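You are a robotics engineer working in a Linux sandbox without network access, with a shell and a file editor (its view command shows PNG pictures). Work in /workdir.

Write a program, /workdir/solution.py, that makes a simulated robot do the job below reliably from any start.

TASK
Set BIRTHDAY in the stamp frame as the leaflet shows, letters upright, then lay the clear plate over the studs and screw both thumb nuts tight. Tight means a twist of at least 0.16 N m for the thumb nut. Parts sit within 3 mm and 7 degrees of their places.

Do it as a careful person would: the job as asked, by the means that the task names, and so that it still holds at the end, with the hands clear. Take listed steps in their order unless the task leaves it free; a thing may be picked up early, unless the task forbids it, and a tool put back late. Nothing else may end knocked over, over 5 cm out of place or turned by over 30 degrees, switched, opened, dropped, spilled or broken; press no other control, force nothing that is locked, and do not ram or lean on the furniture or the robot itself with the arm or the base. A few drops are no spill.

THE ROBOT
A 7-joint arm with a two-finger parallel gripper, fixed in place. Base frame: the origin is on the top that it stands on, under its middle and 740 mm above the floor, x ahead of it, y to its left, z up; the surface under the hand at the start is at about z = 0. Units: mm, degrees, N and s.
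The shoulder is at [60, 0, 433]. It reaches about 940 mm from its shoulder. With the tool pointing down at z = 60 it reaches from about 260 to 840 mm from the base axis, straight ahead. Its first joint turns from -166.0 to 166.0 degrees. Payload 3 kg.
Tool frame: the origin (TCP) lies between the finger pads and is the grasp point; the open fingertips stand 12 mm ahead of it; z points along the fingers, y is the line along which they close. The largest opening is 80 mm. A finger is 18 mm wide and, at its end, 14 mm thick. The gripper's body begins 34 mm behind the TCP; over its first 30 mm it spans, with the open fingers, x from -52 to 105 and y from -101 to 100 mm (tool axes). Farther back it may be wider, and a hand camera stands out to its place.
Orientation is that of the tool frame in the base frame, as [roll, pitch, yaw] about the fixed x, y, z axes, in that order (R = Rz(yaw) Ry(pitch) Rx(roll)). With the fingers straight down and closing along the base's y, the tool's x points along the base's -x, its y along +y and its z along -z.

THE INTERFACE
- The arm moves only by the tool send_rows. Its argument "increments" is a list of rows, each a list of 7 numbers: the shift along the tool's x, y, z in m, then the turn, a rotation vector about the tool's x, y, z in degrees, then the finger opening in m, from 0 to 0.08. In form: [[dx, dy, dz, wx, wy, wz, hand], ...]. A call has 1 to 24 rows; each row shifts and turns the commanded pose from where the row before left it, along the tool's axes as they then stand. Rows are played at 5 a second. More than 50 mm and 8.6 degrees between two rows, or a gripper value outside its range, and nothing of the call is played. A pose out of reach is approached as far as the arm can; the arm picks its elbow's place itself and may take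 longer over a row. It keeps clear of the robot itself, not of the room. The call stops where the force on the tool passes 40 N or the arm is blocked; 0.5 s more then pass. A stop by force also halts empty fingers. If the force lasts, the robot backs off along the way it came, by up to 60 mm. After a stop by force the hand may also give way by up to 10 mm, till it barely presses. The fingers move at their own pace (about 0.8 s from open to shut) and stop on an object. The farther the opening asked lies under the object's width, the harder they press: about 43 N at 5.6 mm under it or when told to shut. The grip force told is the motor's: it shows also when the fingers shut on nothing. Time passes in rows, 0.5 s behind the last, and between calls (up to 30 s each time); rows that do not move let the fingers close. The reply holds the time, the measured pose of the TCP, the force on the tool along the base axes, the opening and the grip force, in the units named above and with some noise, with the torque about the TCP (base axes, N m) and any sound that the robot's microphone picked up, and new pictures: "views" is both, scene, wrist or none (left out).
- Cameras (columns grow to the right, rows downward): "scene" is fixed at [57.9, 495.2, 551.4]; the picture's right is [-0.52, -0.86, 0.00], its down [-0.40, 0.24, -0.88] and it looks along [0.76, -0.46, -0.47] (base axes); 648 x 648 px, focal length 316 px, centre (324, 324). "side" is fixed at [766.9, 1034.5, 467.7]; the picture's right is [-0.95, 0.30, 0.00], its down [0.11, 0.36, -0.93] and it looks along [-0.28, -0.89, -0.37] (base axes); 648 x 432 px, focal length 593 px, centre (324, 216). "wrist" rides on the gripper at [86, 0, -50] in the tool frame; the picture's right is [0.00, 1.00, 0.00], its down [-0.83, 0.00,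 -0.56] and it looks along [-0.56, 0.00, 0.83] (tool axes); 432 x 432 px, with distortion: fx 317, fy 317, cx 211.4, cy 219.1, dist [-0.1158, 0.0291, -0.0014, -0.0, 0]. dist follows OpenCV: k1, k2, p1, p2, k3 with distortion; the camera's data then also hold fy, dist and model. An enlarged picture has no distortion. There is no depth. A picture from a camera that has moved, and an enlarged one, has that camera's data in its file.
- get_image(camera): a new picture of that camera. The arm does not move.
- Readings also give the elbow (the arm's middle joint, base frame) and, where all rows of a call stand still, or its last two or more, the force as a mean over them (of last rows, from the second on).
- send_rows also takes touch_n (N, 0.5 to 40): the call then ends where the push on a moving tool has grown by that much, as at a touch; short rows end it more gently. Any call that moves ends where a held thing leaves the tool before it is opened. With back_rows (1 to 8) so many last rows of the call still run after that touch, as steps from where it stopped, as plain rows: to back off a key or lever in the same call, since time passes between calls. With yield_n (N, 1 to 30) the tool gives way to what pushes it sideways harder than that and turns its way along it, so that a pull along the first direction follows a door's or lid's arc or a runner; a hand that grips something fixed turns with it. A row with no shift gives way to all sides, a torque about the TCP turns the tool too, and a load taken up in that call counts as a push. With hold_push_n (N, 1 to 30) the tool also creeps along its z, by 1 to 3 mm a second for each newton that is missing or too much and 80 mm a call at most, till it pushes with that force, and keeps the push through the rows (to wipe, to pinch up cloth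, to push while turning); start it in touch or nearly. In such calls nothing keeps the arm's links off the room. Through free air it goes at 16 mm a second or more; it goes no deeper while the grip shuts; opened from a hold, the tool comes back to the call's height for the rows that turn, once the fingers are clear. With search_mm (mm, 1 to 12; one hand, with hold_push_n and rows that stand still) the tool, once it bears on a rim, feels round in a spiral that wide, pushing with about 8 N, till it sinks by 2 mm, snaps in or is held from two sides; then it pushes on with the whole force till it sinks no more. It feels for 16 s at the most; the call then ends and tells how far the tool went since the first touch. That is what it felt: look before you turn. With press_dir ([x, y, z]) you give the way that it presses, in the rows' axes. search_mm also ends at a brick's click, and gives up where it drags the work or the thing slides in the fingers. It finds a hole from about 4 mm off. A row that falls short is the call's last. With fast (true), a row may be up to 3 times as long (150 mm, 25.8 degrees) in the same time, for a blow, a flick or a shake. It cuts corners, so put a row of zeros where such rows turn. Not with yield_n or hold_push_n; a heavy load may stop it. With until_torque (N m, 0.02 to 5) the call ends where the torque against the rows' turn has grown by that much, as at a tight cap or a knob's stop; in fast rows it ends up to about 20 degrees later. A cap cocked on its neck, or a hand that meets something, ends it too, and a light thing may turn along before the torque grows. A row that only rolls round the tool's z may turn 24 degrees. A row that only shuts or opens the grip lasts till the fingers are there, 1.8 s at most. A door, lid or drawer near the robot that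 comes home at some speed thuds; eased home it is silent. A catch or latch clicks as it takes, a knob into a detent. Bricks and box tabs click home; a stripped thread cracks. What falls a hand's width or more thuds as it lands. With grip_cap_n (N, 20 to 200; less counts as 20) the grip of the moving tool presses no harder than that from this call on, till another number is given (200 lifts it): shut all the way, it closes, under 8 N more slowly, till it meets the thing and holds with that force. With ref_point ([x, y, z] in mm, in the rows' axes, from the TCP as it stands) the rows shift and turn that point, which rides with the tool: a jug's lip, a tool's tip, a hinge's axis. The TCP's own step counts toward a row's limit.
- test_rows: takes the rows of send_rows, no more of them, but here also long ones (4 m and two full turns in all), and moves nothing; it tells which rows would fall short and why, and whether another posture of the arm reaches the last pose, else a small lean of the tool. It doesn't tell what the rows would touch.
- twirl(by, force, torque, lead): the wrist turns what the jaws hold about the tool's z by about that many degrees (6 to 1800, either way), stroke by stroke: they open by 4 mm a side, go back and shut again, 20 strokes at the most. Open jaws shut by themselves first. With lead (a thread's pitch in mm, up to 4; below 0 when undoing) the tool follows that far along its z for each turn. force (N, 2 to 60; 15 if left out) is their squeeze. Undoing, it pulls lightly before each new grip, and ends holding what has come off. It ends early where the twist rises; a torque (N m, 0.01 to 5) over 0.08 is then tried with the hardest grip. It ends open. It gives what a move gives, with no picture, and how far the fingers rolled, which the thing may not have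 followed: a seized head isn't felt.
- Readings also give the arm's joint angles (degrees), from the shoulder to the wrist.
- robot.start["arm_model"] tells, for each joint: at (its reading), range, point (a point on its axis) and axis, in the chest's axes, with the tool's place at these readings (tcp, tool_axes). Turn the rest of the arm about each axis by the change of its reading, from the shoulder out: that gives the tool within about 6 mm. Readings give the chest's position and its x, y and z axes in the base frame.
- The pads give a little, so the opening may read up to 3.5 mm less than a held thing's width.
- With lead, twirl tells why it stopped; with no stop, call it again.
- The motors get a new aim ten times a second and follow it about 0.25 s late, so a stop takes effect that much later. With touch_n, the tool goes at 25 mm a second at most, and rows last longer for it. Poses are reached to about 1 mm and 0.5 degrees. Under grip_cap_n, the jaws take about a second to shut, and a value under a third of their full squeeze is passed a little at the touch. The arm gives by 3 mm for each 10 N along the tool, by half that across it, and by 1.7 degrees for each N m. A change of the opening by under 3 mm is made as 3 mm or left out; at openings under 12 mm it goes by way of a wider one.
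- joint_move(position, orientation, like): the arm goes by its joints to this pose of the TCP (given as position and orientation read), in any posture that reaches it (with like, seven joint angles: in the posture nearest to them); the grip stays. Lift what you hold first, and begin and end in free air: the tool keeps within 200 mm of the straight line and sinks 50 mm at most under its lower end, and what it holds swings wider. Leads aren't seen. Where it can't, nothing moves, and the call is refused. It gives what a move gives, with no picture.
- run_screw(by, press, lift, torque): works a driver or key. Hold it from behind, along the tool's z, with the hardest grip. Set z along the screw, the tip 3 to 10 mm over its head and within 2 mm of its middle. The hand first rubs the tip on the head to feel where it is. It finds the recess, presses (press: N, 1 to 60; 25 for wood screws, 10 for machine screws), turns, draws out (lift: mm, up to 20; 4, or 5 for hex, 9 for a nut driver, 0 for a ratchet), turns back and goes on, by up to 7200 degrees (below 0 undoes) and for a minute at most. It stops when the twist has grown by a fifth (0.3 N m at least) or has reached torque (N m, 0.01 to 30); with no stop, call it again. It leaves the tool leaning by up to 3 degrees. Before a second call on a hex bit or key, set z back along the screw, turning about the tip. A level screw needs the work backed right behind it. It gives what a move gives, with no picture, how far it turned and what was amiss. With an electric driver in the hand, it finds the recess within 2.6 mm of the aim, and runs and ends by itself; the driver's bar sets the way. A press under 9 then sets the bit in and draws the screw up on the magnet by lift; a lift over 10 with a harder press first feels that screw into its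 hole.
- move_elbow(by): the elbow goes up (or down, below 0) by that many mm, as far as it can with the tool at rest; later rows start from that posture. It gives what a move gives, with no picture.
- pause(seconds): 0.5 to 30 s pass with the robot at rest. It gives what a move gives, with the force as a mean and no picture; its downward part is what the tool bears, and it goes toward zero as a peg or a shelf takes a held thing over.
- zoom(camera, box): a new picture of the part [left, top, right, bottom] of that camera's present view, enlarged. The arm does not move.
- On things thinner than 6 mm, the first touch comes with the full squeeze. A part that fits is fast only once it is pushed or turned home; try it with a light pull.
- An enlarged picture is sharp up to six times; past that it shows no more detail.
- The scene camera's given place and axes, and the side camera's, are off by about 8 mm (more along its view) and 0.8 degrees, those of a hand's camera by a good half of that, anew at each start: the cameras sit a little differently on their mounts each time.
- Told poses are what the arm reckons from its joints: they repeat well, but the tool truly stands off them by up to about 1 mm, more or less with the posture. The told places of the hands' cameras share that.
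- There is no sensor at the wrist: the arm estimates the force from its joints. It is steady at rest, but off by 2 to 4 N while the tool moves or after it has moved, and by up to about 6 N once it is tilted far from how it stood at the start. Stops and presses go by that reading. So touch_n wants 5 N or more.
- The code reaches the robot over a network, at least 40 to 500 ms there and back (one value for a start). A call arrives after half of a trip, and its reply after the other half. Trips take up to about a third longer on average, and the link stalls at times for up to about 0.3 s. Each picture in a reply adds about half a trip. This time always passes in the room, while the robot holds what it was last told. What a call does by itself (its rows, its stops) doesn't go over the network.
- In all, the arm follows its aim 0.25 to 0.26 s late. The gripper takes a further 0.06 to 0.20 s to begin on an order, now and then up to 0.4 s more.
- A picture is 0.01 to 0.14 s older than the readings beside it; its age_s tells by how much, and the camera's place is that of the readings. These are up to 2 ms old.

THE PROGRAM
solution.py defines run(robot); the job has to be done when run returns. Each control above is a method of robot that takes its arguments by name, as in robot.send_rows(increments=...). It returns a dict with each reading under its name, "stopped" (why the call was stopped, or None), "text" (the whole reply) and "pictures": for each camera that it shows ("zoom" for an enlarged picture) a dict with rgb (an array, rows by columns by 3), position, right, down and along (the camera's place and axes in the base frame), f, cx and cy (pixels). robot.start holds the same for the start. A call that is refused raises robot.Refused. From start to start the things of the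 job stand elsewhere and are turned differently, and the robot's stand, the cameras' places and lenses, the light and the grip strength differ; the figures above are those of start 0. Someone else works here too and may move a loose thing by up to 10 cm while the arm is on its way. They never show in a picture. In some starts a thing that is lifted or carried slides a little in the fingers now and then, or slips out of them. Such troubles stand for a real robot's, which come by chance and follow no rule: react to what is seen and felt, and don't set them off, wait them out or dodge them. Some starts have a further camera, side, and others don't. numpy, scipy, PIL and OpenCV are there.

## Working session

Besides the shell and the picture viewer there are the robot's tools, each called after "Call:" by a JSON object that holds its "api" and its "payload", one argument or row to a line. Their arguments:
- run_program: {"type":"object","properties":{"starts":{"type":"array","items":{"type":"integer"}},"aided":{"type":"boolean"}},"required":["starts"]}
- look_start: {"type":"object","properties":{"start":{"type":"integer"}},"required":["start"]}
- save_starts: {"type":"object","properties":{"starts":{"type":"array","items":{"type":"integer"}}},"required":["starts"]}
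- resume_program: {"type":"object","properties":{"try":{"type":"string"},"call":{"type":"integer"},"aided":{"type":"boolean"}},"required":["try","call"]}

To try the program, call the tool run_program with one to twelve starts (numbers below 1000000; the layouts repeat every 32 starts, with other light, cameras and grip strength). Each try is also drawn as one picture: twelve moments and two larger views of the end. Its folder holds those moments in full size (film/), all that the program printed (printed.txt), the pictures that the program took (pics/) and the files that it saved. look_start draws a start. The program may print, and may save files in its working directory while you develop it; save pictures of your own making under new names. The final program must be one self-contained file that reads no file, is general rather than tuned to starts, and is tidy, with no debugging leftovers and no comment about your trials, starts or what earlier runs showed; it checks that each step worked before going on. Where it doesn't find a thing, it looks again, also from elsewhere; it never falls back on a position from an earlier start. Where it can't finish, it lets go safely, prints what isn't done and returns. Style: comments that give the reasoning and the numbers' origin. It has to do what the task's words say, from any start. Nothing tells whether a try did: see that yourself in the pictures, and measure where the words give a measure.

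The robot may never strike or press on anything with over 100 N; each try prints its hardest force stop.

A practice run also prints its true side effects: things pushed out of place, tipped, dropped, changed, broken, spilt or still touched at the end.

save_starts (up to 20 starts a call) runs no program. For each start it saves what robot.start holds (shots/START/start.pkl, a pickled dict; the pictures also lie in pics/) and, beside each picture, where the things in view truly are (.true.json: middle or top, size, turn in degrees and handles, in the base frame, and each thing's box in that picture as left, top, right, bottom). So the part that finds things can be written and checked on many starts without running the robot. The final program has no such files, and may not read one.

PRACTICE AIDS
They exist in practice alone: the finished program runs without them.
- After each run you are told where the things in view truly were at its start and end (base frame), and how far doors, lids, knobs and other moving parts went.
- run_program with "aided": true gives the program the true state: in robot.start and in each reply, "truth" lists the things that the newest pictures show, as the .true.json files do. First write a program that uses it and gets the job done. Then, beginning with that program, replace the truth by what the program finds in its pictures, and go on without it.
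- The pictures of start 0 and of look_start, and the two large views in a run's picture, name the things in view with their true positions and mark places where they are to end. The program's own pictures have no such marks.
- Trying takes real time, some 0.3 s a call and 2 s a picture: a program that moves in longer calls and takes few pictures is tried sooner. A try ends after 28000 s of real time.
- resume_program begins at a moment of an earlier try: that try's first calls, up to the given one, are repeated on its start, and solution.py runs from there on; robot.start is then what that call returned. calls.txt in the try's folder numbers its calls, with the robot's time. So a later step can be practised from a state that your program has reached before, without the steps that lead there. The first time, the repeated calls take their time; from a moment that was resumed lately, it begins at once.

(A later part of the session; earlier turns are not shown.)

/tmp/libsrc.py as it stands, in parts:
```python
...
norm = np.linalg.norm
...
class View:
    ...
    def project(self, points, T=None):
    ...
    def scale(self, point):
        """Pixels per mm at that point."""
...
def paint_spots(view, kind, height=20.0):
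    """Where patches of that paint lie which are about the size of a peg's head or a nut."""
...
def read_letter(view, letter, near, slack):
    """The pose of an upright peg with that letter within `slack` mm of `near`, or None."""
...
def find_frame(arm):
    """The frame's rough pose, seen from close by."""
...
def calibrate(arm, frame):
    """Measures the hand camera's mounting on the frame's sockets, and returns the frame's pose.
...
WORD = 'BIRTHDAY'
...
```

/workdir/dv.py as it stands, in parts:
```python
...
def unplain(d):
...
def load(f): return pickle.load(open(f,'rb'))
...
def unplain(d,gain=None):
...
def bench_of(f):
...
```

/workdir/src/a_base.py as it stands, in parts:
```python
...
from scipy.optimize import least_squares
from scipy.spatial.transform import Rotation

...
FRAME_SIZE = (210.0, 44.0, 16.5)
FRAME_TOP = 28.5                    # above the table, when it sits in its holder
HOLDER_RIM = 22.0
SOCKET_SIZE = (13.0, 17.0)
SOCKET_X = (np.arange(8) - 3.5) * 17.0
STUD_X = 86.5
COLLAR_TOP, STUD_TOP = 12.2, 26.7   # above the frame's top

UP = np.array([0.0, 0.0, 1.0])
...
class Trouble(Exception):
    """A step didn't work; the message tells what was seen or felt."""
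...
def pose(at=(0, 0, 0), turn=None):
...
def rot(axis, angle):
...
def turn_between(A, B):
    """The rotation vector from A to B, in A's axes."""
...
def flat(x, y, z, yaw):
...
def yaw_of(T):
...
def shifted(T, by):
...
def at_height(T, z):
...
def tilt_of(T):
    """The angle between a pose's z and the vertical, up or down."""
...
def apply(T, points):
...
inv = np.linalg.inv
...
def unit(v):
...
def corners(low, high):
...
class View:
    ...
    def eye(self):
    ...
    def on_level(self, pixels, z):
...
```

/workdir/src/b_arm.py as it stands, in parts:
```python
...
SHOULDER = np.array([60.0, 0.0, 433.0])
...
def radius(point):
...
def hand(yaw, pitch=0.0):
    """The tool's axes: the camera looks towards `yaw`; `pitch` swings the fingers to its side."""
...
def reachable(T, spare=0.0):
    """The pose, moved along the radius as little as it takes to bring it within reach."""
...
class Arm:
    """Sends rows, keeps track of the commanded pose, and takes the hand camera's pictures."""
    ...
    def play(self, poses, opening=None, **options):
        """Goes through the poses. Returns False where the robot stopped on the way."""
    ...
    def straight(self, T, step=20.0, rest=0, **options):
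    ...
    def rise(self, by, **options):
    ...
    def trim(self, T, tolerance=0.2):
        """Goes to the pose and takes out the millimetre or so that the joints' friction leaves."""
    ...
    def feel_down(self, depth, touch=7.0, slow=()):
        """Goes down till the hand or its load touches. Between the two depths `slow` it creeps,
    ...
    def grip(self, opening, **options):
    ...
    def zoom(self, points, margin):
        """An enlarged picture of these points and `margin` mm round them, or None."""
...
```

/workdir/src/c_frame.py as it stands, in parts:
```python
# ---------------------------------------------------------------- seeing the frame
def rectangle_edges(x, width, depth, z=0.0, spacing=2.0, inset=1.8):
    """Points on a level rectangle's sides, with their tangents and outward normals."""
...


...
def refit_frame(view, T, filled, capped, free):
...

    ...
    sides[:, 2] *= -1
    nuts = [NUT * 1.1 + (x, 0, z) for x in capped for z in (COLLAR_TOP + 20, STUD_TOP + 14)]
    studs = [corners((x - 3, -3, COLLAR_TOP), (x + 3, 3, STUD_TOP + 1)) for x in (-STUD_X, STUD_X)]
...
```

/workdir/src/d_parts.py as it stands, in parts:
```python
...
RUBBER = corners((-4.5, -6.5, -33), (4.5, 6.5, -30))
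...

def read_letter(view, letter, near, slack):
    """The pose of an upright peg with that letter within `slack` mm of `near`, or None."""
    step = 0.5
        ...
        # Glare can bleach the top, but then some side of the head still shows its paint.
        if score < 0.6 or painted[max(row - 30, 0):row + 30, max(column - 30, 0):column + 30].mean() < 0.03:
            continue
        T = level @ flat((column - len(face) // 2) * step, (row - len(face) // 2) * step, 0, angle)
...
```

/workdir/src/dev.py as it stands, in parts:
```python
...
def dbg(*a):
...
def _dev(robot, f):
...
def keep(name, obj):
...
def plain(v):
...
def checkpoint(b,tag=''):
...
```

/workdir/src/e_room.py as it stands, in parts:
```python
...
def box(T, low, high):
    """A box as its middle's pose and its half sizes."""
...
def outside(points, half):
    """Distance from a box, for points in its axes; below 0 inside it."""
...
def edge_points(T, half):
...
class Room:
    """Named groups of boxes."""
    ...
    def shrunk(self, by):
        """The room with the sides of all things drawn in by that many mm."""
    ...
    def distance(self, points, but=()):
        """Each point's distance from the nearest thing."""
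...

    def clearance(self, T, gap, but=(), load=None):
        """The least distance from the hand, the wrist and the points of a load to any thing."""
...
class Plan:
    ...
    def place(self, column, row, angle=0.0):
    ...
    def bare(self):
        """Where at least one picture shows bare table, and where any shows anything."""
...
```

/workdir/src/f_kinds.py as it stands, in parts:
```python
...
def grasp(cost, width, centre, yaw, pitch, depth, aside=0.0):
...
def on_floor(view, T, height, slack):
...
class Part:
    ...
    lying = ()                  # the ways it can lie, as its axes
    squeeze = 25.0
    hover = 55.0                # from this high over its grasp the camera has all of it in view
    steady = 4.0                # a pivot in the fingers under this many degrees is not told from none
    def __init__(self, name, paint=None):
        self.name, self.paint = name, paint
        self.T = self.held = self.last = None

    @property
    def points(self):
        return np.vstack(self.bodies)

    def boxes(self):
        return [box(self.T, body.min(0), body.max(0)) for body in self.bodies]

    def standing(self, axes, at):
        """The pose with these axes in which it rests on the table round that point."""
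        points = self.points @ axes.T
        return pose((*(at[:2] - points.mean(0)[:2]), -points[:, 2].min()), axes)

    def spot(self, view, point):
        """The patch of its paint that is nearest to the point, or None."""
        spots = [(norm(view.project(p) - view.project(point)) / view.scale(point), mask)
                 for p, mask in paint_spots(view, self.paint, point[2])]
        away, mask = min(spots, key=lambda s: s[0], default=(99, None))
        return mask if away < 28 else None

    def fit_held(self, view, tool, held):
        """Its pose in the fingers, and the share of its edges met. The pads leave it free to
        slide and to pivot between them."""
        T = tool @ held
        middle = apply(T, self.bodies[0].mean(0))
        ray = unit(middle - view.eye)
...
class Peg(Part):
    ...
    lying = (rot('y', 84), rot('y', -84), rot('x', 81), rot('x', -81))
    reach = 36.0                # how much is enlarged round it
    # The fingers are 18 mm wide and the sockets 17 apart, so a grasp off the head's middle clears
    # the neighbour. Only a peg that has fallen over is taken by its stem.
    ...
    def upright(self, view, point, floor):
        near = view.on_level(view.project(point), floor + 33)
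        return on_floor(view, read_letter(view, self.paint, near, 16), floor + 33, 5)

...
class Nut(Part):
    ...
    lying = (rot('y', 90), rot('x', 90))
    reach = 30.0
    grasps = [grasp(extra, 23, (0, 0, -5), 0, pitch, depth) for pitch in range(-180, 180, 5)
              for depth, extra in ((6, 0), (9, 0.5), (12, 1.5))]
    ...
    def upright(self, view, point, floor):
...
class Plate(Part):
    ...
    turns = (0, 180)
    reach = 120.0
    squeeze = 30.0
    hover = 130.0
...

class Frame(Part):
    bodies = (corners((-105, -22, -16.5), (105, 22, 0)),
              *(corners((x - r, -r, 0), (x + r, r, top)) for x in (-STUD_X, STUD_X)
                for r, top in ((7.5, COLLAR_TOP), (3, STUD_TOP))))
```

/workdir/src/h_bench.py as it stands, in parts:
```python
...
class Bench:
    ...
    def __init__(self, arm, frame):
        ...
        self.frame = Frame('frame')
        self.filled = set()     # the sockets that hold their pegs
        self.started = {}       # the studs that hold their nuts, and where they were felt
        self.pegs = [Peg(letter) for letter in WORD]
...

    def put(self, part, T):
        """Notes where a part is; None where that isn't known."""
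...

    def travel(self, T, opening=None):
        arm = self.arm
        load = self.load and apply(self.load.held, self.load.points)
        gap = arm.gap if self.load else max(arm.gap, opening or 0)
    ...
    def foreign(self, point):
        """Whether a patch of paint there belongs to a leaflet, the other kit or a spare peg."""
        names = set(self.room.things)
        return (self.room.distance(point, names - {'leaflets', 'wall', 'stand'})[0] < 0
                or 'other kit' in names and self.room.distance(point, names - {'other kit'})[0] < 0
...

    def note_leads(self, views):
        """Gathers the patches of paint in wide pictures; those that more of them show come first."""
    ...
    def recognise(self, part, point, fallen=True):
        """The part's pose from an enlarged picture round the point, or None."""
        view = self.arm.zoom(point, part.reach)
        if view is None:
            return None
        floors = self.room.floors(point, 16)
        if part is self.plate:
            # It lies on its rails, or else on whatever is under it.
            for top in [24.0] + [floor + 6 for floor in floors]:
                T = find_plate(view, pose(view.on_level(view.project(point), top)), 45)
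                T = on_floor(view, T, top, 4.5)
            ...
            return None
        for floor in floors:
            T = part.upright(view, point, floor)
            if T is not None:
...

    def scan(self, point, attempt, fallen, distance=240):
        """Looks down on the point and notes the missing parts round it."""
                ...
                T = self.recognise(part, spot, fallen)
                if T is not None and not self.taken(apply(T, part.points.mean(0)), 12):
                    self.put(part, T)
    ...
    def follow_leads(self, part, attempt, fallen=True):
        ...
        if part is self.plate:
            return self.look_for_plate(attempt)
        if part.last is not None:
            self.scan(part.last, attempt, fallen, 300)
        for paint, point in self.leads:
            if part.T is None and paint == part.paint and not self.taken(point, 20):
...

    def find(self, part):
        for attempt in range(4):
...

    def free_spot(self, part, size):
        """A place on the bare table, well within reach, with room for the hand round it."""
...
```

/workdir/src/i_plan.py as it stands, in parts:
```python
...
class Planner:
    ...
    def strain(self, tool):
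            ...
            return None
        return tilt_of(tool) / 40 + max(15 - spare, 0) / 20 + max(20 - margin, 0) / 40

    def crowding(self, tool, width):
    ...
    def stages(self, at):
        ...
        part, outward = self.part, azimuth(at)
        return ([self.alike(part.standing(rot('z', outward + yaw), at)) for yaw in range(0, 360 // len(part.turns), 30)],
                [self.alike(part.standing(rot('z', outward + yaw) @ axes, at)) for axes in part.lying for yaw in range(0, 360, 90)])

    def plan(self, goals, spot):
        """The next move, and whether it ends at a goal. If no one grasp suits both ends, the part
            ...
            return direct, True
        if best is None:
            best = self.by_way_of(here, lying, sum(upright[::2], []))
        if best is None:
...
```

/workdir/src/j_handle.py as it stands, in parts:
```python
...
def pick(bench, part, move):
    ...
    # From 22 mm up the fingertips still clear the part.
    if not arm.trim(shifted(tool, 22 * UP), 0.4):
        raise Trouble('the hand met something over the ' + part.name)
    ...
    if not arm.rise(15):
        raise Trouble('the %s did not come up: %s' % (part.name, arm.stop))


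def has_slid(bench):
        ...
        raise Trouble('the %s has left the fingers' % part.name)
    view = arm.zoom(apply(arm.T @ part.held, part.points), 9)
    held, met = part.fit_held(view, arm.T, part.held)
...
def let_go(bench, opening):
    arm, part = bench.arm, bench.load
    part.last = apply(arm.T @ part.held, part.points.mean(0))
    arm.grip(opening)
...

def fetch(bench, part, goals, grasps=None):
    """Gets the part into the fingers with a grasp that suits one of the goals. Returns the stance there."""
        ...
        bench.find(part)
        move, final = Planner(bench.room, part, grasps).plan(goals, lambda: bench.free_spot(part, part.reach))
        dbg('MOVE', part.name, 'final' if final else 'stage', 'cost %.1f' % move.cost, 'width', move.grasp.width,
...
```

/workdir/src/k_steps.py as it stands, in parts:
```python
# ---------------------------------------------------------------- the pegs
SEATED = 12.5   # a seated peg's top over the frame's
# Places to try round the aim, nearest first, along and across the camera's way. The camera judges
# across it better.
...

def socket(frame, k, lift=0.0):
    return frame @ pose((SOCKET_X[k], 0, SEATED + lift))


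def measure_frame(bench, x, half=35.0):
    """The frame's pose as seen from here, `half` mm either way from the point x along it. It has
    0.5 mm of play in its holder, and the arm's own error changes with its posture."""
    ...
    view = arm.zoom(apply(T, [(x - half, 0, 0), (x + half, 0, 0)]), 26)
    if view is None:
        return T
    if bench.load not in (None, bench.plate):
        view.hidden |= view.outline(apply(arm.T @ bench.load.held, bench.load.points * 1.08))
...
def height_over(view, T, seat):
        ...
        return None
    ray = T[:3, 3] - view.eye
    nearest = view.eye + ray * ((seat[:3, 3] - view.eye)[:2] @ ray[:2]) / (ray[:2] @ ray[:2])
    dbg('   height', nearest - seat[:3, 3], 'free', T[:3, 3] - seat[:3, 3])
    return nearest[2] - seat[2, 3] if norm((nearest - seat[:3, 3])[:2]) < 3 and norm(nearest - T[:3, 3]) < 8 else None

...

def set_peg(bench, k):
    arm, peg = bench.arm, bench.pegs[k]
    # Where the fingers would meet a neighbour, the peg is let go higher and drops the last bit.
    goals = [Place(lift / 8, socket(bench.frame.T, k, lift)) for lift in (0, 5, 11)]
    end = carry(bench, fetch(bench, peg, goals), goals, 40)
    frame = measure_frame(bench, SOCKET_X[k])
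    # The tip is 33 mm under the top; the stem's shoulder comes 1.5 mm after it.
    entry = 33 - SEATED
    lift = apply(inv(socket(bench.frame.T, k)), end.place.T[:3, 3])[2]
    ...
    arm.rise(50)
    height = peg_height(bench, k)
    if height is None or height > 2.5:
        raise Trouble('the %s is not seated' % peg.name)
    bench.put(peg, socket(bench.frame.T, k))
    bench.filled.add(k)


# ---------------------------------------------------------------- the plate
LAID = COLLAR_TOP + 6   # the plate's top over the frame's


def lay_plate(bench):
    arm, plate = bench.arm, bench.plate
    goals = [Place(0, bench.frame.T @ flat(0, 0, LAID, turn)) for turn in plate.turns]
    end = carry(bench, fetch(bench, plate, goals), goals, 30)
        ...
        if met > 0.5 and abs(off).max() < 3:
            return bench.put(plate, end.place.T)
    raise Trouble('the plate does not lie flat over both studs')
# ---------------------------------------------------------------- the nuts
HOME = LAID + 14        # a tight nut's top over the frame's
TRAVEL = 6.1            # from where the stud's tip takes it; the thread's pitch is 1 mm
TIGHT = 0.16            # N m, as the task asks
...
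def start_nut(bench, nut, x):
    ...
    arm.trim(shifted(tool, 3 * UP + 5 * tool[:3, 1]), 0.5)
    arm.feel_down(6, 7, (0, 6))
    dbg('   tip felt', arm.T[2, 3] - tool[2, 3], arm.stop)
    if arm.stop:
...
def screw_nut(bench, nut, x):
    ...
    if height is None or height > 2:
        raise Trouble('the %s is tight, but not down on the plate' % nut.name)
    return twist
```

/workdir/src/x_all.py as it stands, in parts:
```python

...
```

```bash
cd /workdir && for f in runs/0{1,2}*/log.txt; do grep -H -B1 "left the tool" $f | grep -o "^runs/[0-9a-z_]*\|\. [0-9]* send_ [0-9]*\| p\[[^]]*\]\| t[0-9.]* \|stopped in row [0-9]*\|gripped.\{12\}" | tr '\n' ' ' | sed 's/runs\/[0-9a-z_]*/\n&/g' | paste -sd' ' | cut -c1-420; done | grep . | head -30; grep -h "SLID" runs/0{1,2}*/log.txt | cut -c1-110 | head -40
```

```text
 runs/025_start0 . 220 send_ 1  t307.1   runs/025_start0 . 221 send_ 15  t309.5  stopped in row 8  runs/025_start0 stopped in row 8  runs/025_start0 . 522 send_ 1  t773.1   runs/025_start0 . 523 send_ 12  t775.0  stopped in row 6  runs/025_start0 stopped in row 6 
 runs/025_start14 . 285 send_ 1  t441.0   runs/025_start14 . 286 send_ 12  t442.6  stopped in row 4  runs/025_start14 stopped in row 4 
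 runs/025_start8 . 542 send_ 1  t762.4   runs/025_start8 . 543 send_ 17  t763.9  stopped in row 4  runs/025_start8 stopped in row 4 
   held peg B across 2.73 y -0.04 ray -0.36 pivot 1.3 met 0.98 SLID
   held peg A across 2.01 y -0.36 ray -0.65 pivot 0.3 met 0.92 SLID
   held first nut across 0.34 y -1.67 ray -4.23 pivot 3.6 met 0.67 SLID
   held peg B across 2.34 y 0.20 ray -1.10 pivot 2.9 met 0.96 SLID
   held peg T across 1.42 y 0.21 ray 1.12 pivot 1.3 met 1.00 SLID
   held peg H across 2.95 y 0.12 ray -1.91 pivot -0.2 met 1.00 SLID
   held peg A across 1.69 y 0.19 ray -0.43 pivot 2.3 met 0.93 SLID
   held peg B across 2.00 y 0.34 ray 0.21 pivot 0.8 met 0.98 SLID
   held first nut across -4.77 y -0.11 ray 0.24 pivot 24.8 met 0.87 SLID
   held first nut across 4.55 y -1.11 ray -1.03 pivot -24.7 met 0.97 SLID
   held first nut across -4.59 y -0.01 ray 0.25 pivot 24.9 met 0.85 SLID
   held first nut across 4.63 y -1.09 ray -1.19 pivot -24.8 met 0.99 SLID
   held first nut across -4.66 y -0.00 ray 0.49 pivot 24.4 met 0.72 SLID
   held first nut across -5.20 y 0.08 ray -0.63 pivot 25.6 met 0.80 SLID
   held first nut across 4.64 y -1.26 ray -1.13 pivot -25.4 met 1.00 SLID
   held first nut across -4.39 y 0.00 ray -0.63 pivot 25.5 met 0.86 SLID
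   held first nut across 4.43 y -1.28 ray -1.24 pivot -25.5 met 1.00 SLID
   held first nut across -4.30 y 0.00 ray -1.79 pivot 25.4 met 0.79 SLID
   held first nut across -5.27 y 0.05 ray 1.35 pivot 23.8 met 0.82 SLID
   held first nut across 4.42 y -1.31 ray -1.18 pivot -24.4 met 1.00 SLID
   held first nut across -4.70 y 0.10 ray 3.36 pivot 23.6 met 0.75 SLID
   held first nut across 4.63 y -1.30 ray -3.42 pivot -23.7 met 1.00 SLID
   held first nut across -4.62 y -0.01 ray 1.54 pivot 24.4 met 0.77 SLID
   held first nut across -4.86 y 0.31 ray -1.17 pivot 25.0 met 0.77 SLID
   held first nut across 4.53 y -1.49 ray -1.47 pivot -25.2 met 1.00 SLID
   held first nut across -4.21 y 0.65 ray -4.10 pivot 25.5 met 0.78 SLID
   held first nut across 4.37 y -2.14 ray 1.66 pivot -25.5 met 1.00 SLID
   held first nut across -4.77 y 0.82 ray 6.51 pivot 24.2 met 0.79 SLID
   held first nut across -4.39 y 0.41 ray -2.53 pivot 25.6 met 0.81 SLID
   held first nut across 4.03 y -0.50 ray -3.82 pivot -21.2 met 0.71 SLID
   held first nut across -3.79 y 0.65 ray -1.35 pivot 21.8 met 0.78 SLID
   held first nut across 4.16 y -1.96 ray 2.23 pivot -25.8 met 0.80 SLID
   held first nut across -4.76 y 0.73 ray 6.86 pivot 23.6 met 0.78 SLID
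   held first nut across -4.55 y 0.12 ray 0.56 pivot 24.7 met 0.80 SLID
   held first nut across 4.58 y -1.30 ray -2.14 pivot -25.1 met 1.00 SLID
   held first nut across -4.25 y 0.29 ray -1.80 pivot 25.1 met 0.76 SLID
   held first nut across 3.88 y -0.39 ray -4.51 pivot -19.8 met 0.76 SLID
   held second nut across 1.87 y 0.19 ray 0.64 pivot -0.2 met 1.00 SLID
```

```bash
cd /workdir && cat dv.py && ls runs/025_start*/laid* && cat > /tmp/t9.py <<'E'
from dv import *
import glob,pickle
tiles=[]
for f in sorted(glob.glob('runs/025_start*/laid*.pkl')):
    v,T=pickle.load(open(f,'rb')); v=unplain(v)
    b=bench_of(sorted(glob.glob(f.rsplit('/',1)[0]+'/ck*.pkl'))[0][5:])
    F=b.home; out=[]
    for k in range(8):
        s=socket(F,k); R=read_letter(v,WORD[k],s[:3,3],12)
        sp=[norm(v.project(p)-v.project(s[:3,3]))/v.scale(s[:3,3])<12 for p,_ in paint_spots(v,WORD[k],41)]
        out.append(WORD[k]+('*' if any(sp) else ' ')+('--' if R is None else '%.1f'%(R[2,3]-41)))
    print(f[5:20],' '.join(out)); tiles.append(v.rgb)
cv2.imwrite('pics/t9.jpg',np.vstack([np.hstack(tiles[:4]),np.hstack(tiles[4:8])])[...,::-1])
E
python3 /tmp/t9.py
```

```text
# offline loader: builds the library parts as a module
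import glob,pickle,numpy as np,cv2
_src=''.join(open(f).read() for f in sorted(glob.glob('/workdir/src/[a-m]_*.py')))
exec(compile(_src,'libsrc','exec'))
open('/tmp/libsrc.py','w').write(_src)
import truth
np.set_printoptions(precision=2,suppress=True,linewidth=170)
def dbg(*a): print(*a)
def keep(*a): pass
def unplain(d):
    v=View.__new__(View); v.__dict__.update(d); return v
def load(f): return pickle.load(open(f,'rb'))
def save(f,img):
    if img.ndim==2: img=np.dstack([img]*3)
    cv2.imwrite(f,np.clip(img,0,255).astype(np.uint8)[...,::-1])
import json
def picfile(f):
    d=json.load(open(f[:-4]+'.json')); d['rgb']=cv2.imread(f)[...,::-1].copy(); return d
def surveys():
    out={}
    for f in sorted(glob.glob('/workdir/runs/01[1-9]_start*/survey.pkl')): out[int(f.split('start')[1].split('/')[0])]=f[:-10]
    return out
def unplain(d,gain=None):
    v=View.__new__(View); v.gain=np.ones(3); v.__dict__.update(d)
    if gain is not None: v.gain=gain
    return v
def gain_of(S,frame):
    px=[]
    for w,_,_ in S:
        im,sh=unplain(w).flatten(frame@pose((-80,-140,-28.5)),(200,70),4); p=im[sh]; px.append(p[p.max(1)<250])
    px=np.vstack(px).astype(float)+1; return TABLE_COLOUR/np.median(px/px[:,1:2],0)
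LET=dict(zip('red orange yellow green teal blue purple pink'.split(),'BIRTHDAY'))
def draw(im,v,T,bodies,c=(0,255,0)):
    for b in bodies:
        cv2.polylines(im,[cv2.convexHull((v.project(apply(T,b))*8).astype(np.int32))],True,c,1,cv2.LINE_AA,3)
def grid(r,c): r=r+[r[0]*0]*(-len(r)%c); return np.vstack([np.hstack(r[i:i+c]) for i in range(0,len(r),c)])
import pickle as _p, time as _time
def bench_of(f):
    class U(_p.Unpickler):
        def persistent_load(s,p): return None
        def find_class(s,m,n): return globals()[n] if n in globals() and m.split('.')[0] not in('numpy','scipy','collections') else super().find_class(m,n)
    return U(open('/workdir/runs/'+f,'rb')).load()
runs/025_start0/laid331.pkl
runs/025_start1/laid276.pkl
runs/025_start10/laid290.pkl
runs/025_start14/laid275.pkl
runs/025_start15/laid284.pkl
runs/025_start16/laid300.pkl
runs/025_start4/laid288.pkl
runs/025_start8/laid274.pkl
025_start0/laid B -0.0 I -- R -- T -- H*-- D*-- A -- Y 0.1
025_start1/laid B -- I -- R -- T -- H*-- D*0.6 A -- Y -1.1
025_start10/lai B 0.4 I -- R -- T -- H*1.2 D*1.2 A 1.3 Y*0.6
025_start14/lai B*0.4 I -- R -- T -- H*0.5 D*0.7 A -- Y*0.9
025_start15/lai B 0.5 I -- R -- T -- H*1.2 D*1.2 A -- Y*0.3
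025_start16/lai B*0.4 I -- R -- T -- H*-- D*-- A -- Y --
025_start4/laid B -- I -- R -- T -- H*0.4 D*1.1 A -- Y*1.0
025_start8/laid B 0.7 I -- R -- T -- H*1.0 D*1.0 A -- Y*1.1
```

View /workdir/pics/t9.jpg

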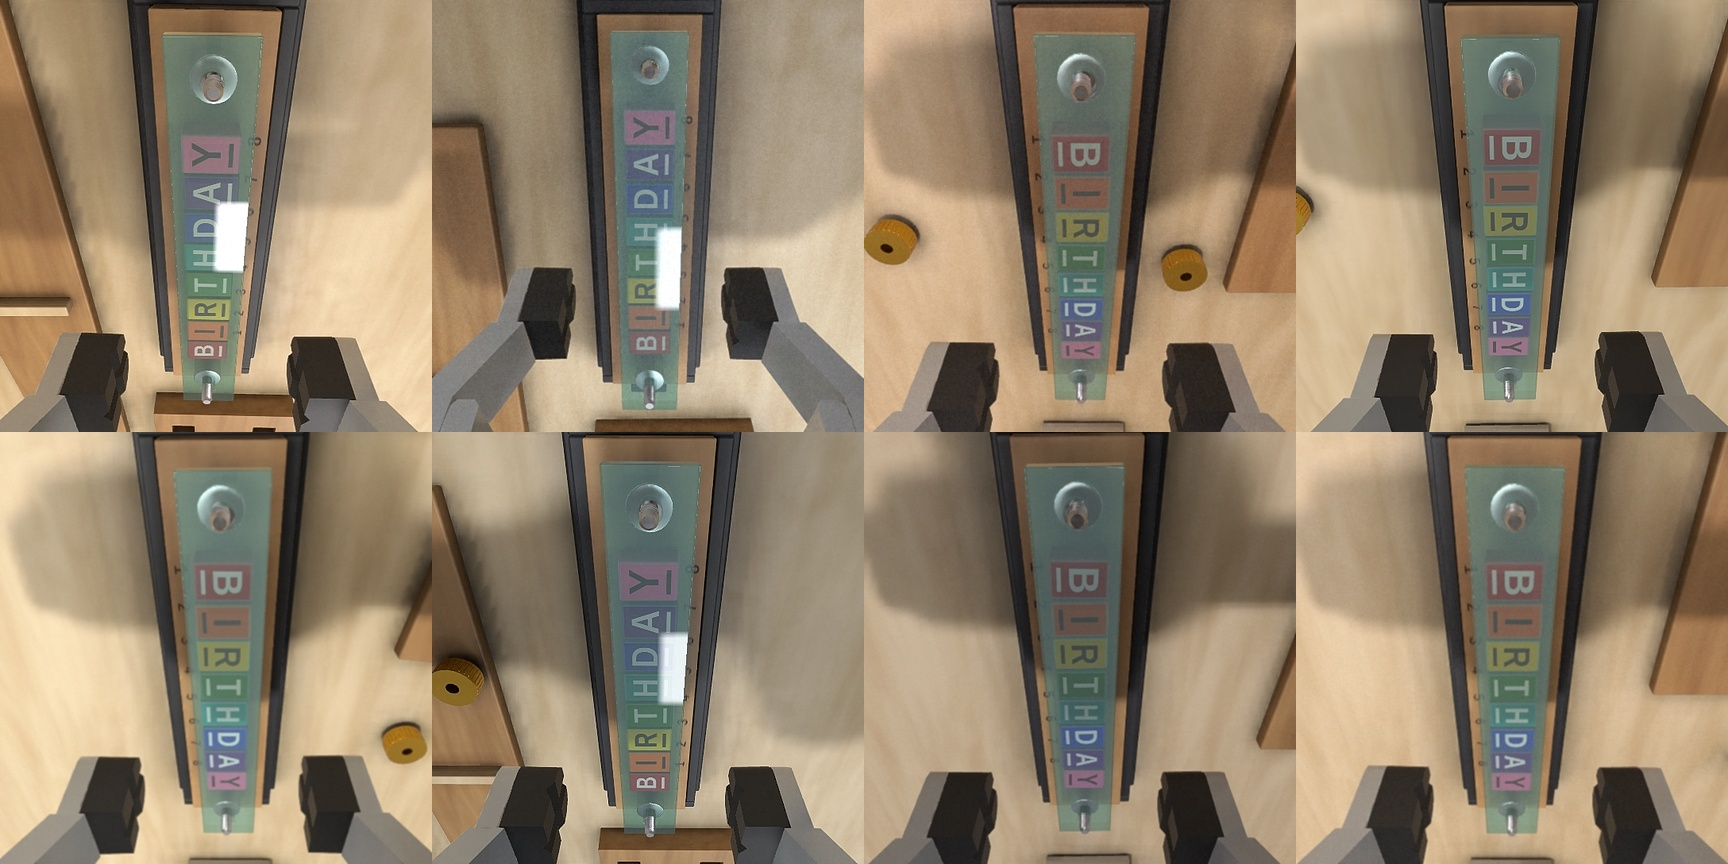

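```bash
cd /workdir && python3 - <<'E'
def sub(p,a,b,n=1):
    s=open('src/'+p).read(); assert s.count(a)>=1,(p,a); assert n==0 or s.count(a)==n,(p,a,s.count(a)); open('src/'+p,'w').write(s.replace(a,b))
def between(p,a,b,new):
    s=open('src/'+p).read(); i=s.index(a); j=s.index(b,i) if b else len(s); open('src/'+p,'w').write(s[:i]+new+s[j:])

# ---- base
sub('a_base.py','from scipy.spatial.transform','from scipy.spatial import KDTree\nfrom scipy.spatial.transform')
sub('a_base.py','''COLLAR_TOP, STUD_TOP = 12.2, 26.7   # above the frame's top
''','''# Heights above the frame's top: of its collars and studs, and of the tops of the mounted parts.
COLLAR_TOP, STUD_TOP = 12.2, 26.7
PEG_TOP, PLATE_TOP, NUT_TOP = 12.5, COLLAR_TOP + 6, COLLAR_TOP + 20
PEG_HEIGHT = 33.0
''')
sub('a_base.py',"HOLDER_RIM = 22.0\n","HOLDER_RIM, POCKET_DEPTH = 22.0, 10.0\n")
sub('c_frame.py',"for z in (COLLAR_TOP + 20, STUD_TOP + 14)","for z in (NUT_TOP, STUD_TOP + 14)")
sub('c_frame.py',"def rectangle_edges(","""def socket(frame, k, lift=0.0):
    \"\"\"The pose of a peg that is `lift` mm over its seat in socket k.\"\"\"
    return frame @ pose((SOCKET_X[k], 0, PEG_TOP + lift))


def rectangle_edges(""")
# ---- letters
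sub('d_parts.py','''def read_letter(view, letter, near, slack):
    """The pose of an upright peg with that letter within `slack` mm of `near`, or None."""''','''def read_letter(view, letter, near, slack, tinted=False):
    """The pose of an upright peg with that letter within `slack` mm of `near`, or None. Its paint
    has to match, too, unless it may be tinted by the plate."""''')
sub('d_parts.py','''        if score < 0.6 or painted[max(row - 30, 0):row + 30, max(column - 30, 0):column + 30].mean() < 0.03:
''','''        bare = painted[max(row - 30, 0):row + 30, max(column - 30, 0):column + 30].mean() < 0.03
        if score < 0.6 or bare and not tinted:
''')
# ---- room
sub('e_room.py','''    def clearance(self''','''    def away(self, point, *names):
        """The point's distance from the nearest of these things."""
        return min((outside(apply(inv(T), point), half) for name in names for T, half in self.things.get(name, ([],))[0]),
                   default=np.inf)

    def clearance(self''')
# ---- kinds
sub('f_kinds.py','''    squeeze = 25.0
    hover = 55.0''','''    perches = ()                # the heights that it may come to rest at when it falls on the frame
    squeeze = 25.0
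    hover = 55.0''')
sub('f_kinds.py','''        self.T = self.held = self.last = None
''','''        self.T = self.held = self.last = None
        self.riders = {}        # the parts that are mounted on it, and their poses in its axes
        self.failed = []        # the tool poses at which a grasp of it failed
''')
between('f_kinds.py','    def boxes(self):\n        return [box(self.T, body','    def spot(','''    @property
    def middle(self):
        return self.points.mean(0)

    def boxes(self, T):
        return [box(T, body.min(0), body.max(0)) for body in self.bodies] \\
            + [b for part, own in self.riders.items() for b in part.boxes(T @ own)]

    def outline(self, T):
        return np.vstack([edge_points(*b) for b in self.boxes(T)])

    def standing(self, axes, at):
        """The pose with these axes in which it rests on the table round that point."""
        return pose((*(at - axes @ self.middle)[:2], -(self.points @ axes[2]).min()), axes)

''')
sub('f_kinds.py',"    reach = 36.0                # how much is enlarged round it\n","    perches = (8, 15, 22)       # in a socket, seated or stuck\n    reach = 36.0                # how much is enlarged round it\n")
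sub('f_kinds.py','''        near = view.on_level(view.project(point), floor + 33)
        return on_floor(view, read_letter(view, self.paint, near, 16), floor + 33, 5)''','''        near = view.on_level(view.project(point), floor + PEG_HEIGHT)
        return on_floor(view, read_letter(view, self.paint, near, 16), floor + PEG_HEIGHT, 5)''')
sub('f_kinds.py',"    reach = 30.0\n","    perches = (47, 53)          # on the plate, or on a stud's tip\n    reach = 30.0\n")
sub('f_kinds.py',"    def boxes(self):\n        return [box(self.T @ flat","    def boxes(self, T):\n        return [box(T @ flat")
sub('f_kinds.py',"    reach = 120.0\n","    perches = (41, 48, 55)      # over both studs, over one, or on their tips\n    reach = 120.0\n")
between('f_kinds.py','class Frame(Part)',None,'''class Frame(Part):
    bodies = (corners((-105, -22, -16.5), (105, 22, 0)),
              *(corners((x - r, -r, 0), (x + r, r, top)) for x in (-STUD_X, STUD_X)
                for r, top in ((7.5, COLLAR_TOP), (3, STUD_TOP))))
    middle = np.zeros(3)
    squeeze = 40.0
    hover = 110.0

    @property
    def clamped(self):
        return any(isinstance(part, Plate) for part in self.riders)

    @property
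    def points(self):
        """It stands on its pegs' tips once the plate keeps them from being pushed up."""
        return np.vstack([*self.bodies] + [RUBBER + PEG_TOP * UP] * self.clamped)

    @property
    def grasps(self):
        """By its sides near the middle, where it hangs level. Only 6.5 mm of them stand out of the
        holder. Grasps are left out in which the hand would meet what is on the frame."""
        room = Room()
        room.put(self.name, self.boxes(np.eye(4)))
        grasps = [grasp(abs(x) / 25 + extra, 44, (x, 0, 9 * np.sin(np.radians(pitch)) - depth), yaw, pitch, 12)
                  for x in range(-30, 31, 10) for yaw in (0, 180) for pitch in range(0, 21, 5)
                  for depth, extra in ((11, 0), (5.3, 0.3))]
        return [grip for grip in grasps if room.clearance(grip.tool, 56, ('table', 'stand')) > 3]
''')
# ---- bench
sub('h_bench.py','''        self.filled = set()     # the sockets that hold their pegs
''','')
between('h_bench.py','    def put(self, part, T):','    def travel(','''    @property
    def filled(self):
        """The sockets that hold their pegs."""
        return [k for k, peg in enumerate(self.pegs) if peg in self.frame.riders]

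    def put(self, part, T):
        """Notes where a part is; None where that isn't known."""
        part.T = T
        if T is not None:
            part.last = apply(T, part.middle)
        self.room.put(part.name, [] if T is None or part in self.frame.riders else part.boxes(T))
        for rider, own in part.riders.items():
            self.put(rider, None if T is None else T @ own)

    def mount(self, part, T):
        """Notes that the part sits on the frame at T, or with None that it no longer does."""
        if T is None:
            del self.frame.riders[part]
        else:
            self.frame.riders[part] = inv(self.frame.T) @ T
        self.put(part, T)
        self.put(self.frame, self.frame.T)

''')
sub('h_bench.py',"load = self.load and apply(self.load.held, self.load.points)","load = self.load and self.load.outline(self.load.held)")
between('h_bench.py','        names = set(self.room.things)\n','    def note_leads','''        return self.room.away(point, 'leaflets', 'wall', 'stand', 'other kit') < 0 or self.room.away(point, 'spares') < 2

''')
sub('h_bench.py','''        view = self.arm.zoom(point, part.reach)
        if view is None:
            return None
        floors = self.room.floors(point, 16)
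''','''        if part is self.frame:
            return self.read_frame(part.T)
        view = self.arm.zoom(point, part.reach)
        if view is None:
            return None
        floors = self.room.floors(point, 16)
        perches = [*part.perches] * bool(self.room.away(point * (1, 1, 0), 'holder') < 10)
''')
sub('h_bench.py',"for floor in floors]:\n                T = find_plate","for floor in floors + perches]:\n                T = find_plate")
sub('h_bench.py',"        for floor in floors:\n            T = part.upright","        for floor in floors + perches:\n            T = part.upright")
sub('h_bench.py','''    def scan(self''','''    def read_frame(self, guess):
        """The frame's pose from the letters in it, which are sought round the guess; or None."""
        seats = {k: socket(guess, k)[:3, 3] for k in self.filled}
        view = self.arm.zoom(list(seats.values()), 24)
        letters = {k: view and read_letter(view, WORD[k], seat, 10, True) for k, seat in seats.items()}
        keep('word%d' % self.arm.robot.n, (plain(view), guess, letters))
        letters = {k: T[:3, 3] for k, T in letters.items() if T is not None and abs(yaw_of(inv(guess) @ T)) < 20}
        if len(letters) < 3:
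            return None
        # The letters' height is seen to a millimetre; on the table and in the holder it is known.
        seen = np.median([p[2] for p in letters.values()])
        top = next((z for z in (PEG_HEIGHT, FRAME_TOP + PEG_TOP) if abs(seen - z) < 3), seen)
        along, middle = np.polyfit(SOCKET_X[list(letters)], view.on_level(view.project(list(letters.values())), top), 1)
        dbg('   word', list(letters), 'seen %.1f' % seen, 'scale %.3f' % norm(along), middle)
        if abs(norm(along) - 1) > 0.06:
            return None
        # On the table, pegs that no plate holds down are pushed up.
        top = FRAME_SIZE[2] if top == PEG_HEIGHT and not self.frame.clamped else top - PEG_TOP
        return flat(*middle[:2], top, np.degrees(np.arctan2(along[1], along[0])))

    def scan(self''')
sub('h_bench.py',"apply(T, part.points.mean(0)), 12)","apply(T, part.middle), 12)")
sub('h_bench.py','''            return self.look_for_plate(attempt)
''','''            return self.look_for_plate(attempt)
        if part is self.frame:
            return self.look_for_frame(attempt)
''')
sub('h_bench.py','''    def find(self, part):''','''    def look_for_frame(self, attempt):
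        """Any one letter in it tells where to read the others."""
        frame, pegs = self.frame, [self.pegs[k] for k in self.filled]
        leads = [point for paint, point in self.leads if attempt and paint in [peg.paint for peg in pegs]]
        for point in [frame.last] + leads:
            self.scan(point, attempt, False, 280)
            guesses = [peg.T @ inv(frame.riders[peg]) for peg in pegs if peg.T is not None]
            self.put(frame, next((T for T in map(self.read_frame, guesses) if T is not None), None))
            if frame.T is not None:
                return

    def find(self, part):''')
between('h_bench.py','    def free_spot(',None,'''    def free_spot(self, part):
        """A place on the bare table, well within reach, with room for the part and the hand."""
        room = np.minimum(self.room.distance(self.bare + 10 * UP, ('table', part.name)), 125)
        # A long part needs room at its ends, too, in one way of laying it at least.
        ends = [[side * 0.4 * np.ptp(part.points[:, 0]) * rot('z', yaw)[:, 0] for side in (-1, 0, 1)] for yaw in range(0, 180, 30)]
        away, nearest = KDTree(self.bare).query(self.bare + np.array(ends)[:, :, None])
        room = np.where(away < 12, room[nearest], 0).min(1).max(0)
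        cost = -3 * room + np.array([2 * max(abs(radius(p) - 520) - 60, 0) + 0.2 * norm(p - part.last) for p in self.bare])
        if room[cost.argmin()] < 45:
            raise Trouble('there is no free place on the table')
        return self.bare[cost.argmin()]
''')
# ---- planner
sub('i_plan.py','''        return tilt_of(tool) / 40 + max(15 - spare, 0) / 20 + max(20 - margin, 0) / 40
''','''        failures = sum(norm((T - tool)[:3, 3]) < 5 and norm(turn_between(T, tool)) < 15 for T in self.part.failed)
        return tilt_of(tool) / 40 + max(15 - spare, 0) / 20 + max(20 - margin, 0) / 40 + 2 * failures
''')
between('i_plan.py','        return ([self.alike(part.standing','    def plan(','''        upright = [rot('z', outward + yaw) for yaw in range(0, 360 // len(part.turns), 30)]
        lying = [rot('z', outward + yaw) @ axes for axes in part.lying for yaw in range(0, 360, 90)]
        return [[self.alike(T) for T in (part.standing(axes, at) for axes in ways)
                 if self.room.distance(part.outline(T), ('table', part.name)).min() > 12] for ways in (upright, lying)]

''')
sub('i_plan.py','''        if best is None:
            raise Trouble('the %s cannot be gripped''','''        # The room's boxes are generous, and the fingers stop at a touch: so a part that is hemmed
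        # in is tried where they nearly fit.
        for by in (3, 6, 9):
            best = best or Planner(self.room.shrunk(by), part).by_way_of(here, upright + lying, sum(upright[::2], []))
        if best is None:
            raise Trouble('the %s cannot be gripped''')
# ---- handling
sub('j_handle.py','''    if not arm.trim(shifted(tool, 22 * UP), 0.4):''','''    part.failed.append(tool)    # till it has worked
    if not arm.trim(shifted(tool, 22 * UP), 0.4):''')
sub('j_handle.py','''        raise Trouble('the %s did not come up: %s' % (part.name, arm.stop))
''','''        raise Trouble('the %s did not come up: %s' % (part.name, arm.stop))
    part.failed.pop()
''')
sub('j_handle.py','''    view = arm.zoom(apply(arm.T @ part.held, part.points), 9)''','''    if part is bench.frame:
        return False    # it finds its place by feel
    view = arm.zoom(apply(arm.T @ part.held, part.points), 9)''')
sub('j_handle.py',"apply(arm.T @ part.held, part.points.mean(0))","apply(arm.T @ part.held, part.middle)")
sub('j_handle.py',"bench.free_spot(part, part.reach)","bench.free_spot(part)",2)
sub('j_handle.py',"def fetch(bench, part, goals, grasps=None):","def fetch(bench, part, goals):")
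sub('j_handle.py',"Planner(bench.room, part, grasps).plan","Planner(bench.room, part).plan")
# ---- steps
sub('k_steps.py',"SEATED = 12.5   # a seated peg's top over the frame's\n","")
between('k_steps.py','def socket(frame','def measure_frame','')
sub('k_steps.py','''    if view is None:
        return T
    if bench.load not in''','''    if view is None:
        return T
    if bench.load not in''')
sub('k_steps.py',"33 - SEATED","PEG_HEIGHT - PEG_TOP")
sub('k_steps.py',"LAID = COLLAR_TOP + 6   # the plate's top over the frame's\n\n\n","")
sub('k_steps.py',"0, 0, LAID,","0, 0, PLATE_TOP,")
sub('k_steps.py',"HOME = LAID + 14        # a tight nut's top over the frame's\n","")
sub('k_steps.py',"HOME)","NUT_TOP)",0)
sub('k_steps.py','''    ray = T[:3, 3] - view.eye
''','''    ray = T[:3, 3] - view.eye
    if unit(ray)[2] < -0.96:
        return None     # within 16 degrees of the axis, the ray doesn't tell
''')
sub('k_steps.py','''    bench.put(peg, socket(bench.frame.T, k))
    bench.filled.add(k)
''','''    bench.mount(peg, socket(bench.frame.T, k))
''')
sub('k_steps.py','''def set_peg(bench, k):
    arm, peg = bench.arm, bench.pegs[k]
    # Where the fingers would meet a neighbour, the peg is let go higher and drops the last bit.
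    goals = [Place(lift / 8, socket(bench.frame.T, k, lift)) for lift in (0, 5, 11)]
''','''def peg_is_seated(bench, k):
    height = peg_height(bench, k)
    return height is not None and height < 2.5


def peg_places(frame, k):
    """Where the fingers would meet a neighbour, the peg is let go higher and drops the last bit."""
    return [Place(lift / 8, socket(frame, k, lift)) for lift in (0, 5, 11)]


def set_peg(bench, k):
    arm, peg = bench.arm, bench.pegs[k]
    goals = peg_places(bench.frame.T, k)
''')
sub('k_steps.py','''    height = peg_height(bench, k)
    if height is None or height > 2.5:
        raise''','''    if not peg_is_seated(bench, k):
        raise''')
sub('k_steps.py',"return bench.put(plate, end.place.T)","return bench.mount(plate, end.place.T)")
sub('k_steps.py','''    arm.feel_down(6, 7, (0, 6))
''','''    arm.feel_down(8, 7, (0, 8))
''')
sub('k_steps.py','''        raise Trouble('the %s is tight, but not down on the plate' % nut.name)
''','''        raise Trouble('the %s is tight, but not down on the plate' % nut.name)
    bench.mount(nut, seat)
''')
open('src/l_turn.py','w').write('''

# ---------------------------------------------------------------- turning the frame round
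def slide_to_wall(arm, way, most):
    """Moves the held frame sideways till it touches its holder, and eases off."""
    arm.play([shifted(arm.aim, way * s) for s in np.arange(0.6, most, 0.6)], touch_n=6)
    dbg('   wall', arm.T[:3, 3], arm.reply['wrist_force'], bool(arm.stop))
    arm.play([shifted(arm.aim, -0.3 * way)])


def lower_into_holder(bench, seat):
    """The pocket has 0.5 mm of play on a length of 210, which is finer than the camera. So one corner
    dips in well clear of the walls and feels its way to both; then the frame is levelled about it."""
    arm, frame = bench.arm, bench.frame
    # Dipping the end that is nearer to the base leans the hand outward, which helps its reach.
    end = -np.sign(seat[:2, 0] @ (seat[:2, 3] - SHOULDER[:2]))
    side = -np.sign(seat[:2, 1] @ (seat[:2, 3] - SHOULDER[:2])) or 1
    corner = np.array(FRAME_SIZE) * (end / 2, side / 2, -1)
    along, across = end * seat[:3, 0], side * seat[:3, 1]

    def tool(at, pitch, roll):
        axes = seat[:3, :3] @ rot('y', end * pitch) @ rot('x', -side * roll)
        return pose(at - axes @ corner, axes) @ inv(frame.held)

    # Tilted by 2.5 and 9 degrees and 5 mm deep, the frame's other edges clear the rim by 2 mm.
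    at = apply(seat, corner) - 4 * along - 3 * across + (POCKET_DEPTH - 5) * UP
    if not arm.trim(tool(at + 14 * UP, 2.5, 9), 0.4) or arm.feel_down(14, 8, (7, 14)) < 11:
        raise Trouble('the frame met the rim of its holder')
    slide_to_wall(arm, along, 9)
    slide_to_wall(arm, across, 7.5)
    at = apply(arm.aim @ frame.held, corner)
    dbg('   corner', (at - apply(seat, corner)) @ seat[:3, :3])
    arm.play([tool(at, 2.5, roll) for roll in (7.5, 6, 4.5, 3, 1.5, 0)] + [tool(at, pitch, 0) for pitch in (2, 1.5, 1, 0.5, 0)],
             touch_n=12)
    arm.feel_down(8, 7, (0, 8))
    height = (arm.T @ frame.held - seat)[2, 3]
    dbg('   lowered', height, arm.reply['wrist_force'])
    if height > 2.5:
        raise Trouble('the frame stays %.0f mm over the floor of its holder' % height)


def turn_frame(bench, seat):
    """Lifts the frame out of its holder and puts it back the other way round, at `seat`."""
    arm, frame = bench.arm, bench.frame
    goals = [Place(0, seat)]
    end = carry(bench, fetch(bench, frame, goals), goals, 35)
    lower_into_holder(bench, seat)
    let_go(bench, end.opening)
    bench.put(frame, seat)
    arm.rise(frame.hover)
    for _ in looks(bench, seat[:3, 3], 220):
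        T = bench.read_frame(seat)
        if T is not None and T[2, 3] == seat[2, 3] and norm((T - seat)[:3, 3]) < 4:
            return
    bench.put(frame, T)
    raise Trouble('the frame does not sit in its holder')
''')
open('src/m_run.py','w').write('''

# ---------------------------------------------------------------- the job
def is_reversed(bench):
    return bench.frame.T[:2, 0] @ bench.home[:2, 0] < 0


def reverse_frame(bench):
    """Brings the frame's far end within reach, or puts it back as it was."""
    insist(bench, turn_frame, bench.home if is_reversed(bench) else bench.home @ flat(0, 0, 0, 180))


def set_word(bench):
    """Sets the pegs from the nearer end on, so that each has one neighbour at most. Then it reads
    them all again, since the fingers may have upset that neighbour."""
    order = sorted((range(8), range(7, -1, -1)), key=lambda ks: radius(socket(bench.frame.T, ks[0])[:3, 3]))[0]
    for _ in range(3):
        for k in order:
            if k in bench.filled:
                continue
            places = peg_places(bench.frame.T, k)
            way = Planner(bench.room, bench.pegs[k]).cheapest(places, places)
            dbg('SOCKET', k, way and round(way.end.cost, 1))
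            if len(bench.filled) >= 3 and (way is None or way.end.cost > 3) \\
                    and radius(places[0].T[:3, 3]) > radius(bench.home[:3, 3]):
                checkpoint(bench, 'before turn')
                reverse_frame(bench)
            insist(bench, set_peg, k)
        bench.travel(bench.viewpoint(bench.frame.T[:3, 3], 220, 0))
        upset = [k for k in order if not peg_is_seated(bench, k)]
        if not upset:
            return
        for k in upset:
            bench.mount(bench.pegs[k], None)
    raise Trouble('the pegs do not stay in their sockets')


def screw_nuts(bench):
    """The nearer nut comes first: it holds the plate, should the frame have to be turned round."""
    def seat(x):
        return bench.frame.T @ pose((x, 0, NUT_TOP))

    for nut, x in zip(bench.nuts, sorted((-STUD_X, STUD_X), key=lambda x: radius(seat(x)[:3, 3]))):
        if bench.started and strokes(bench, nut, seat(x)) is None:
            reverse_frame(bench)
            checkpoint(bench, 'turned')
        twist = insist(bench, screw_nut, nut, x)
        print('The %s is tight: the pads slipped on it at about %.2f N m.' % (nut.name, twist))
        checkpoint(bench, 'nut')
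    if is_reversed(bench):
        reverse_frame(bench)


def withdraw(arm, bench):
    """Leaves the hand empty and high over the work."""
    if bench and bench.load:
        try:
            recover(bench)
        except Trouble:
            # It is set down where it is, on whatever is under it.
            arm.feel_down(arm.T[2, 3], 6)
    arm.grip(max(arm.opening, arm.gap + 8 * (arm.opening == 0)))
    arm.straight(reachable(at_height(arm.aim, max(arm.aim[2, 3], 200))), 30)


def run(robot):
    arm, bench = Arm(robot), None
    steps = [('set the word', set_word), ('lay the plate', lambda bench: insist(bench, lay_plate)),
             ('tighten both nuts', screw_nuts)]
    try:
        bench = Bench(arm, calibrate(arm, find_frame(arm)))
        bench.survey()
        while steps:
            checkpoint(bench, steps[0][0])
            steps[0][1](bench)
            steps.pop(0)
        print('%s is set, the plate is on and both nuts are tight.' % WORD)
    except (Trouble, robot.Refused) as trouble:
        print('Not done: %s. The reason: %s.' % (', '.join(name for name, _ in steps), trouble))
    withdraw(arm, bench)
''')
open('src/x_all.py','w').write('''
_run=run
def run(robot): _dev(robot,_run)
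''')
E
sed -i 's/read_letter(v,WORD\[k\],s\[:3,3\],12)/read_letter(v,WORD[k],s[:3,3],10,True)/' /tmp/t9.py; python3 /tmp/t9.py; grep -n "bench.filled\|SEATED\|LAID\|HOME\b" src/[a-m]*.py | cut -c1-140
```

```text
025_start0/laid B -0.0 I 1.2 R 0.8 T 0.5 H*-- D*-- A -- Y 0.1
025_start1/laid B -0.4 I 1.7 R -- T -- H*-- D*0.6 A 0.1 Y -1.1
025_start10/lai B 0.4 I 0.2 R 1.0 T 0.9 H*1.2 D*1.2 A 1.3 Y*0.6
025_start14/lai B*0.4 I 1.2 R 1.3 T 0.7 H*0.5 D*0.7 A 0.5 Y*0.9
025_start15/lai B 0.5 I 0.6 R 0.7 T 0.6 H*1.2 D*1.2 A 2.2 Y*0.3
025_start16/lai B*0.4 I 1.8 R 1.2 T 0.5 H*-- D*-- A -0.4 Y 0.4
025_start4/laid B 0.6 I 0.8 R 0.6 T 0.8 H*0.4 D*1.1 A 1.7 Y*1.0
025_start8/laid B 0.7 I 1.0 R 0.8 T 0.6 H*1.0 D*1.0 A 2.2 Y*1.1
src/k_steps.py:19:    keep('frame%d' % arm.robot.n, (plain(view), T, set(bench.filled), list(bench.started)))
src/k_steps.py:20:    fitted, met = refit_frame(view, T, bench.filled, bench.started, LEVEL)
src/m_run.py:19:            if k in bench.filled:
src/m_run.py:24:            if len(bench.filled) >= 3 and (way is None or way.end.cost > 3) \
```

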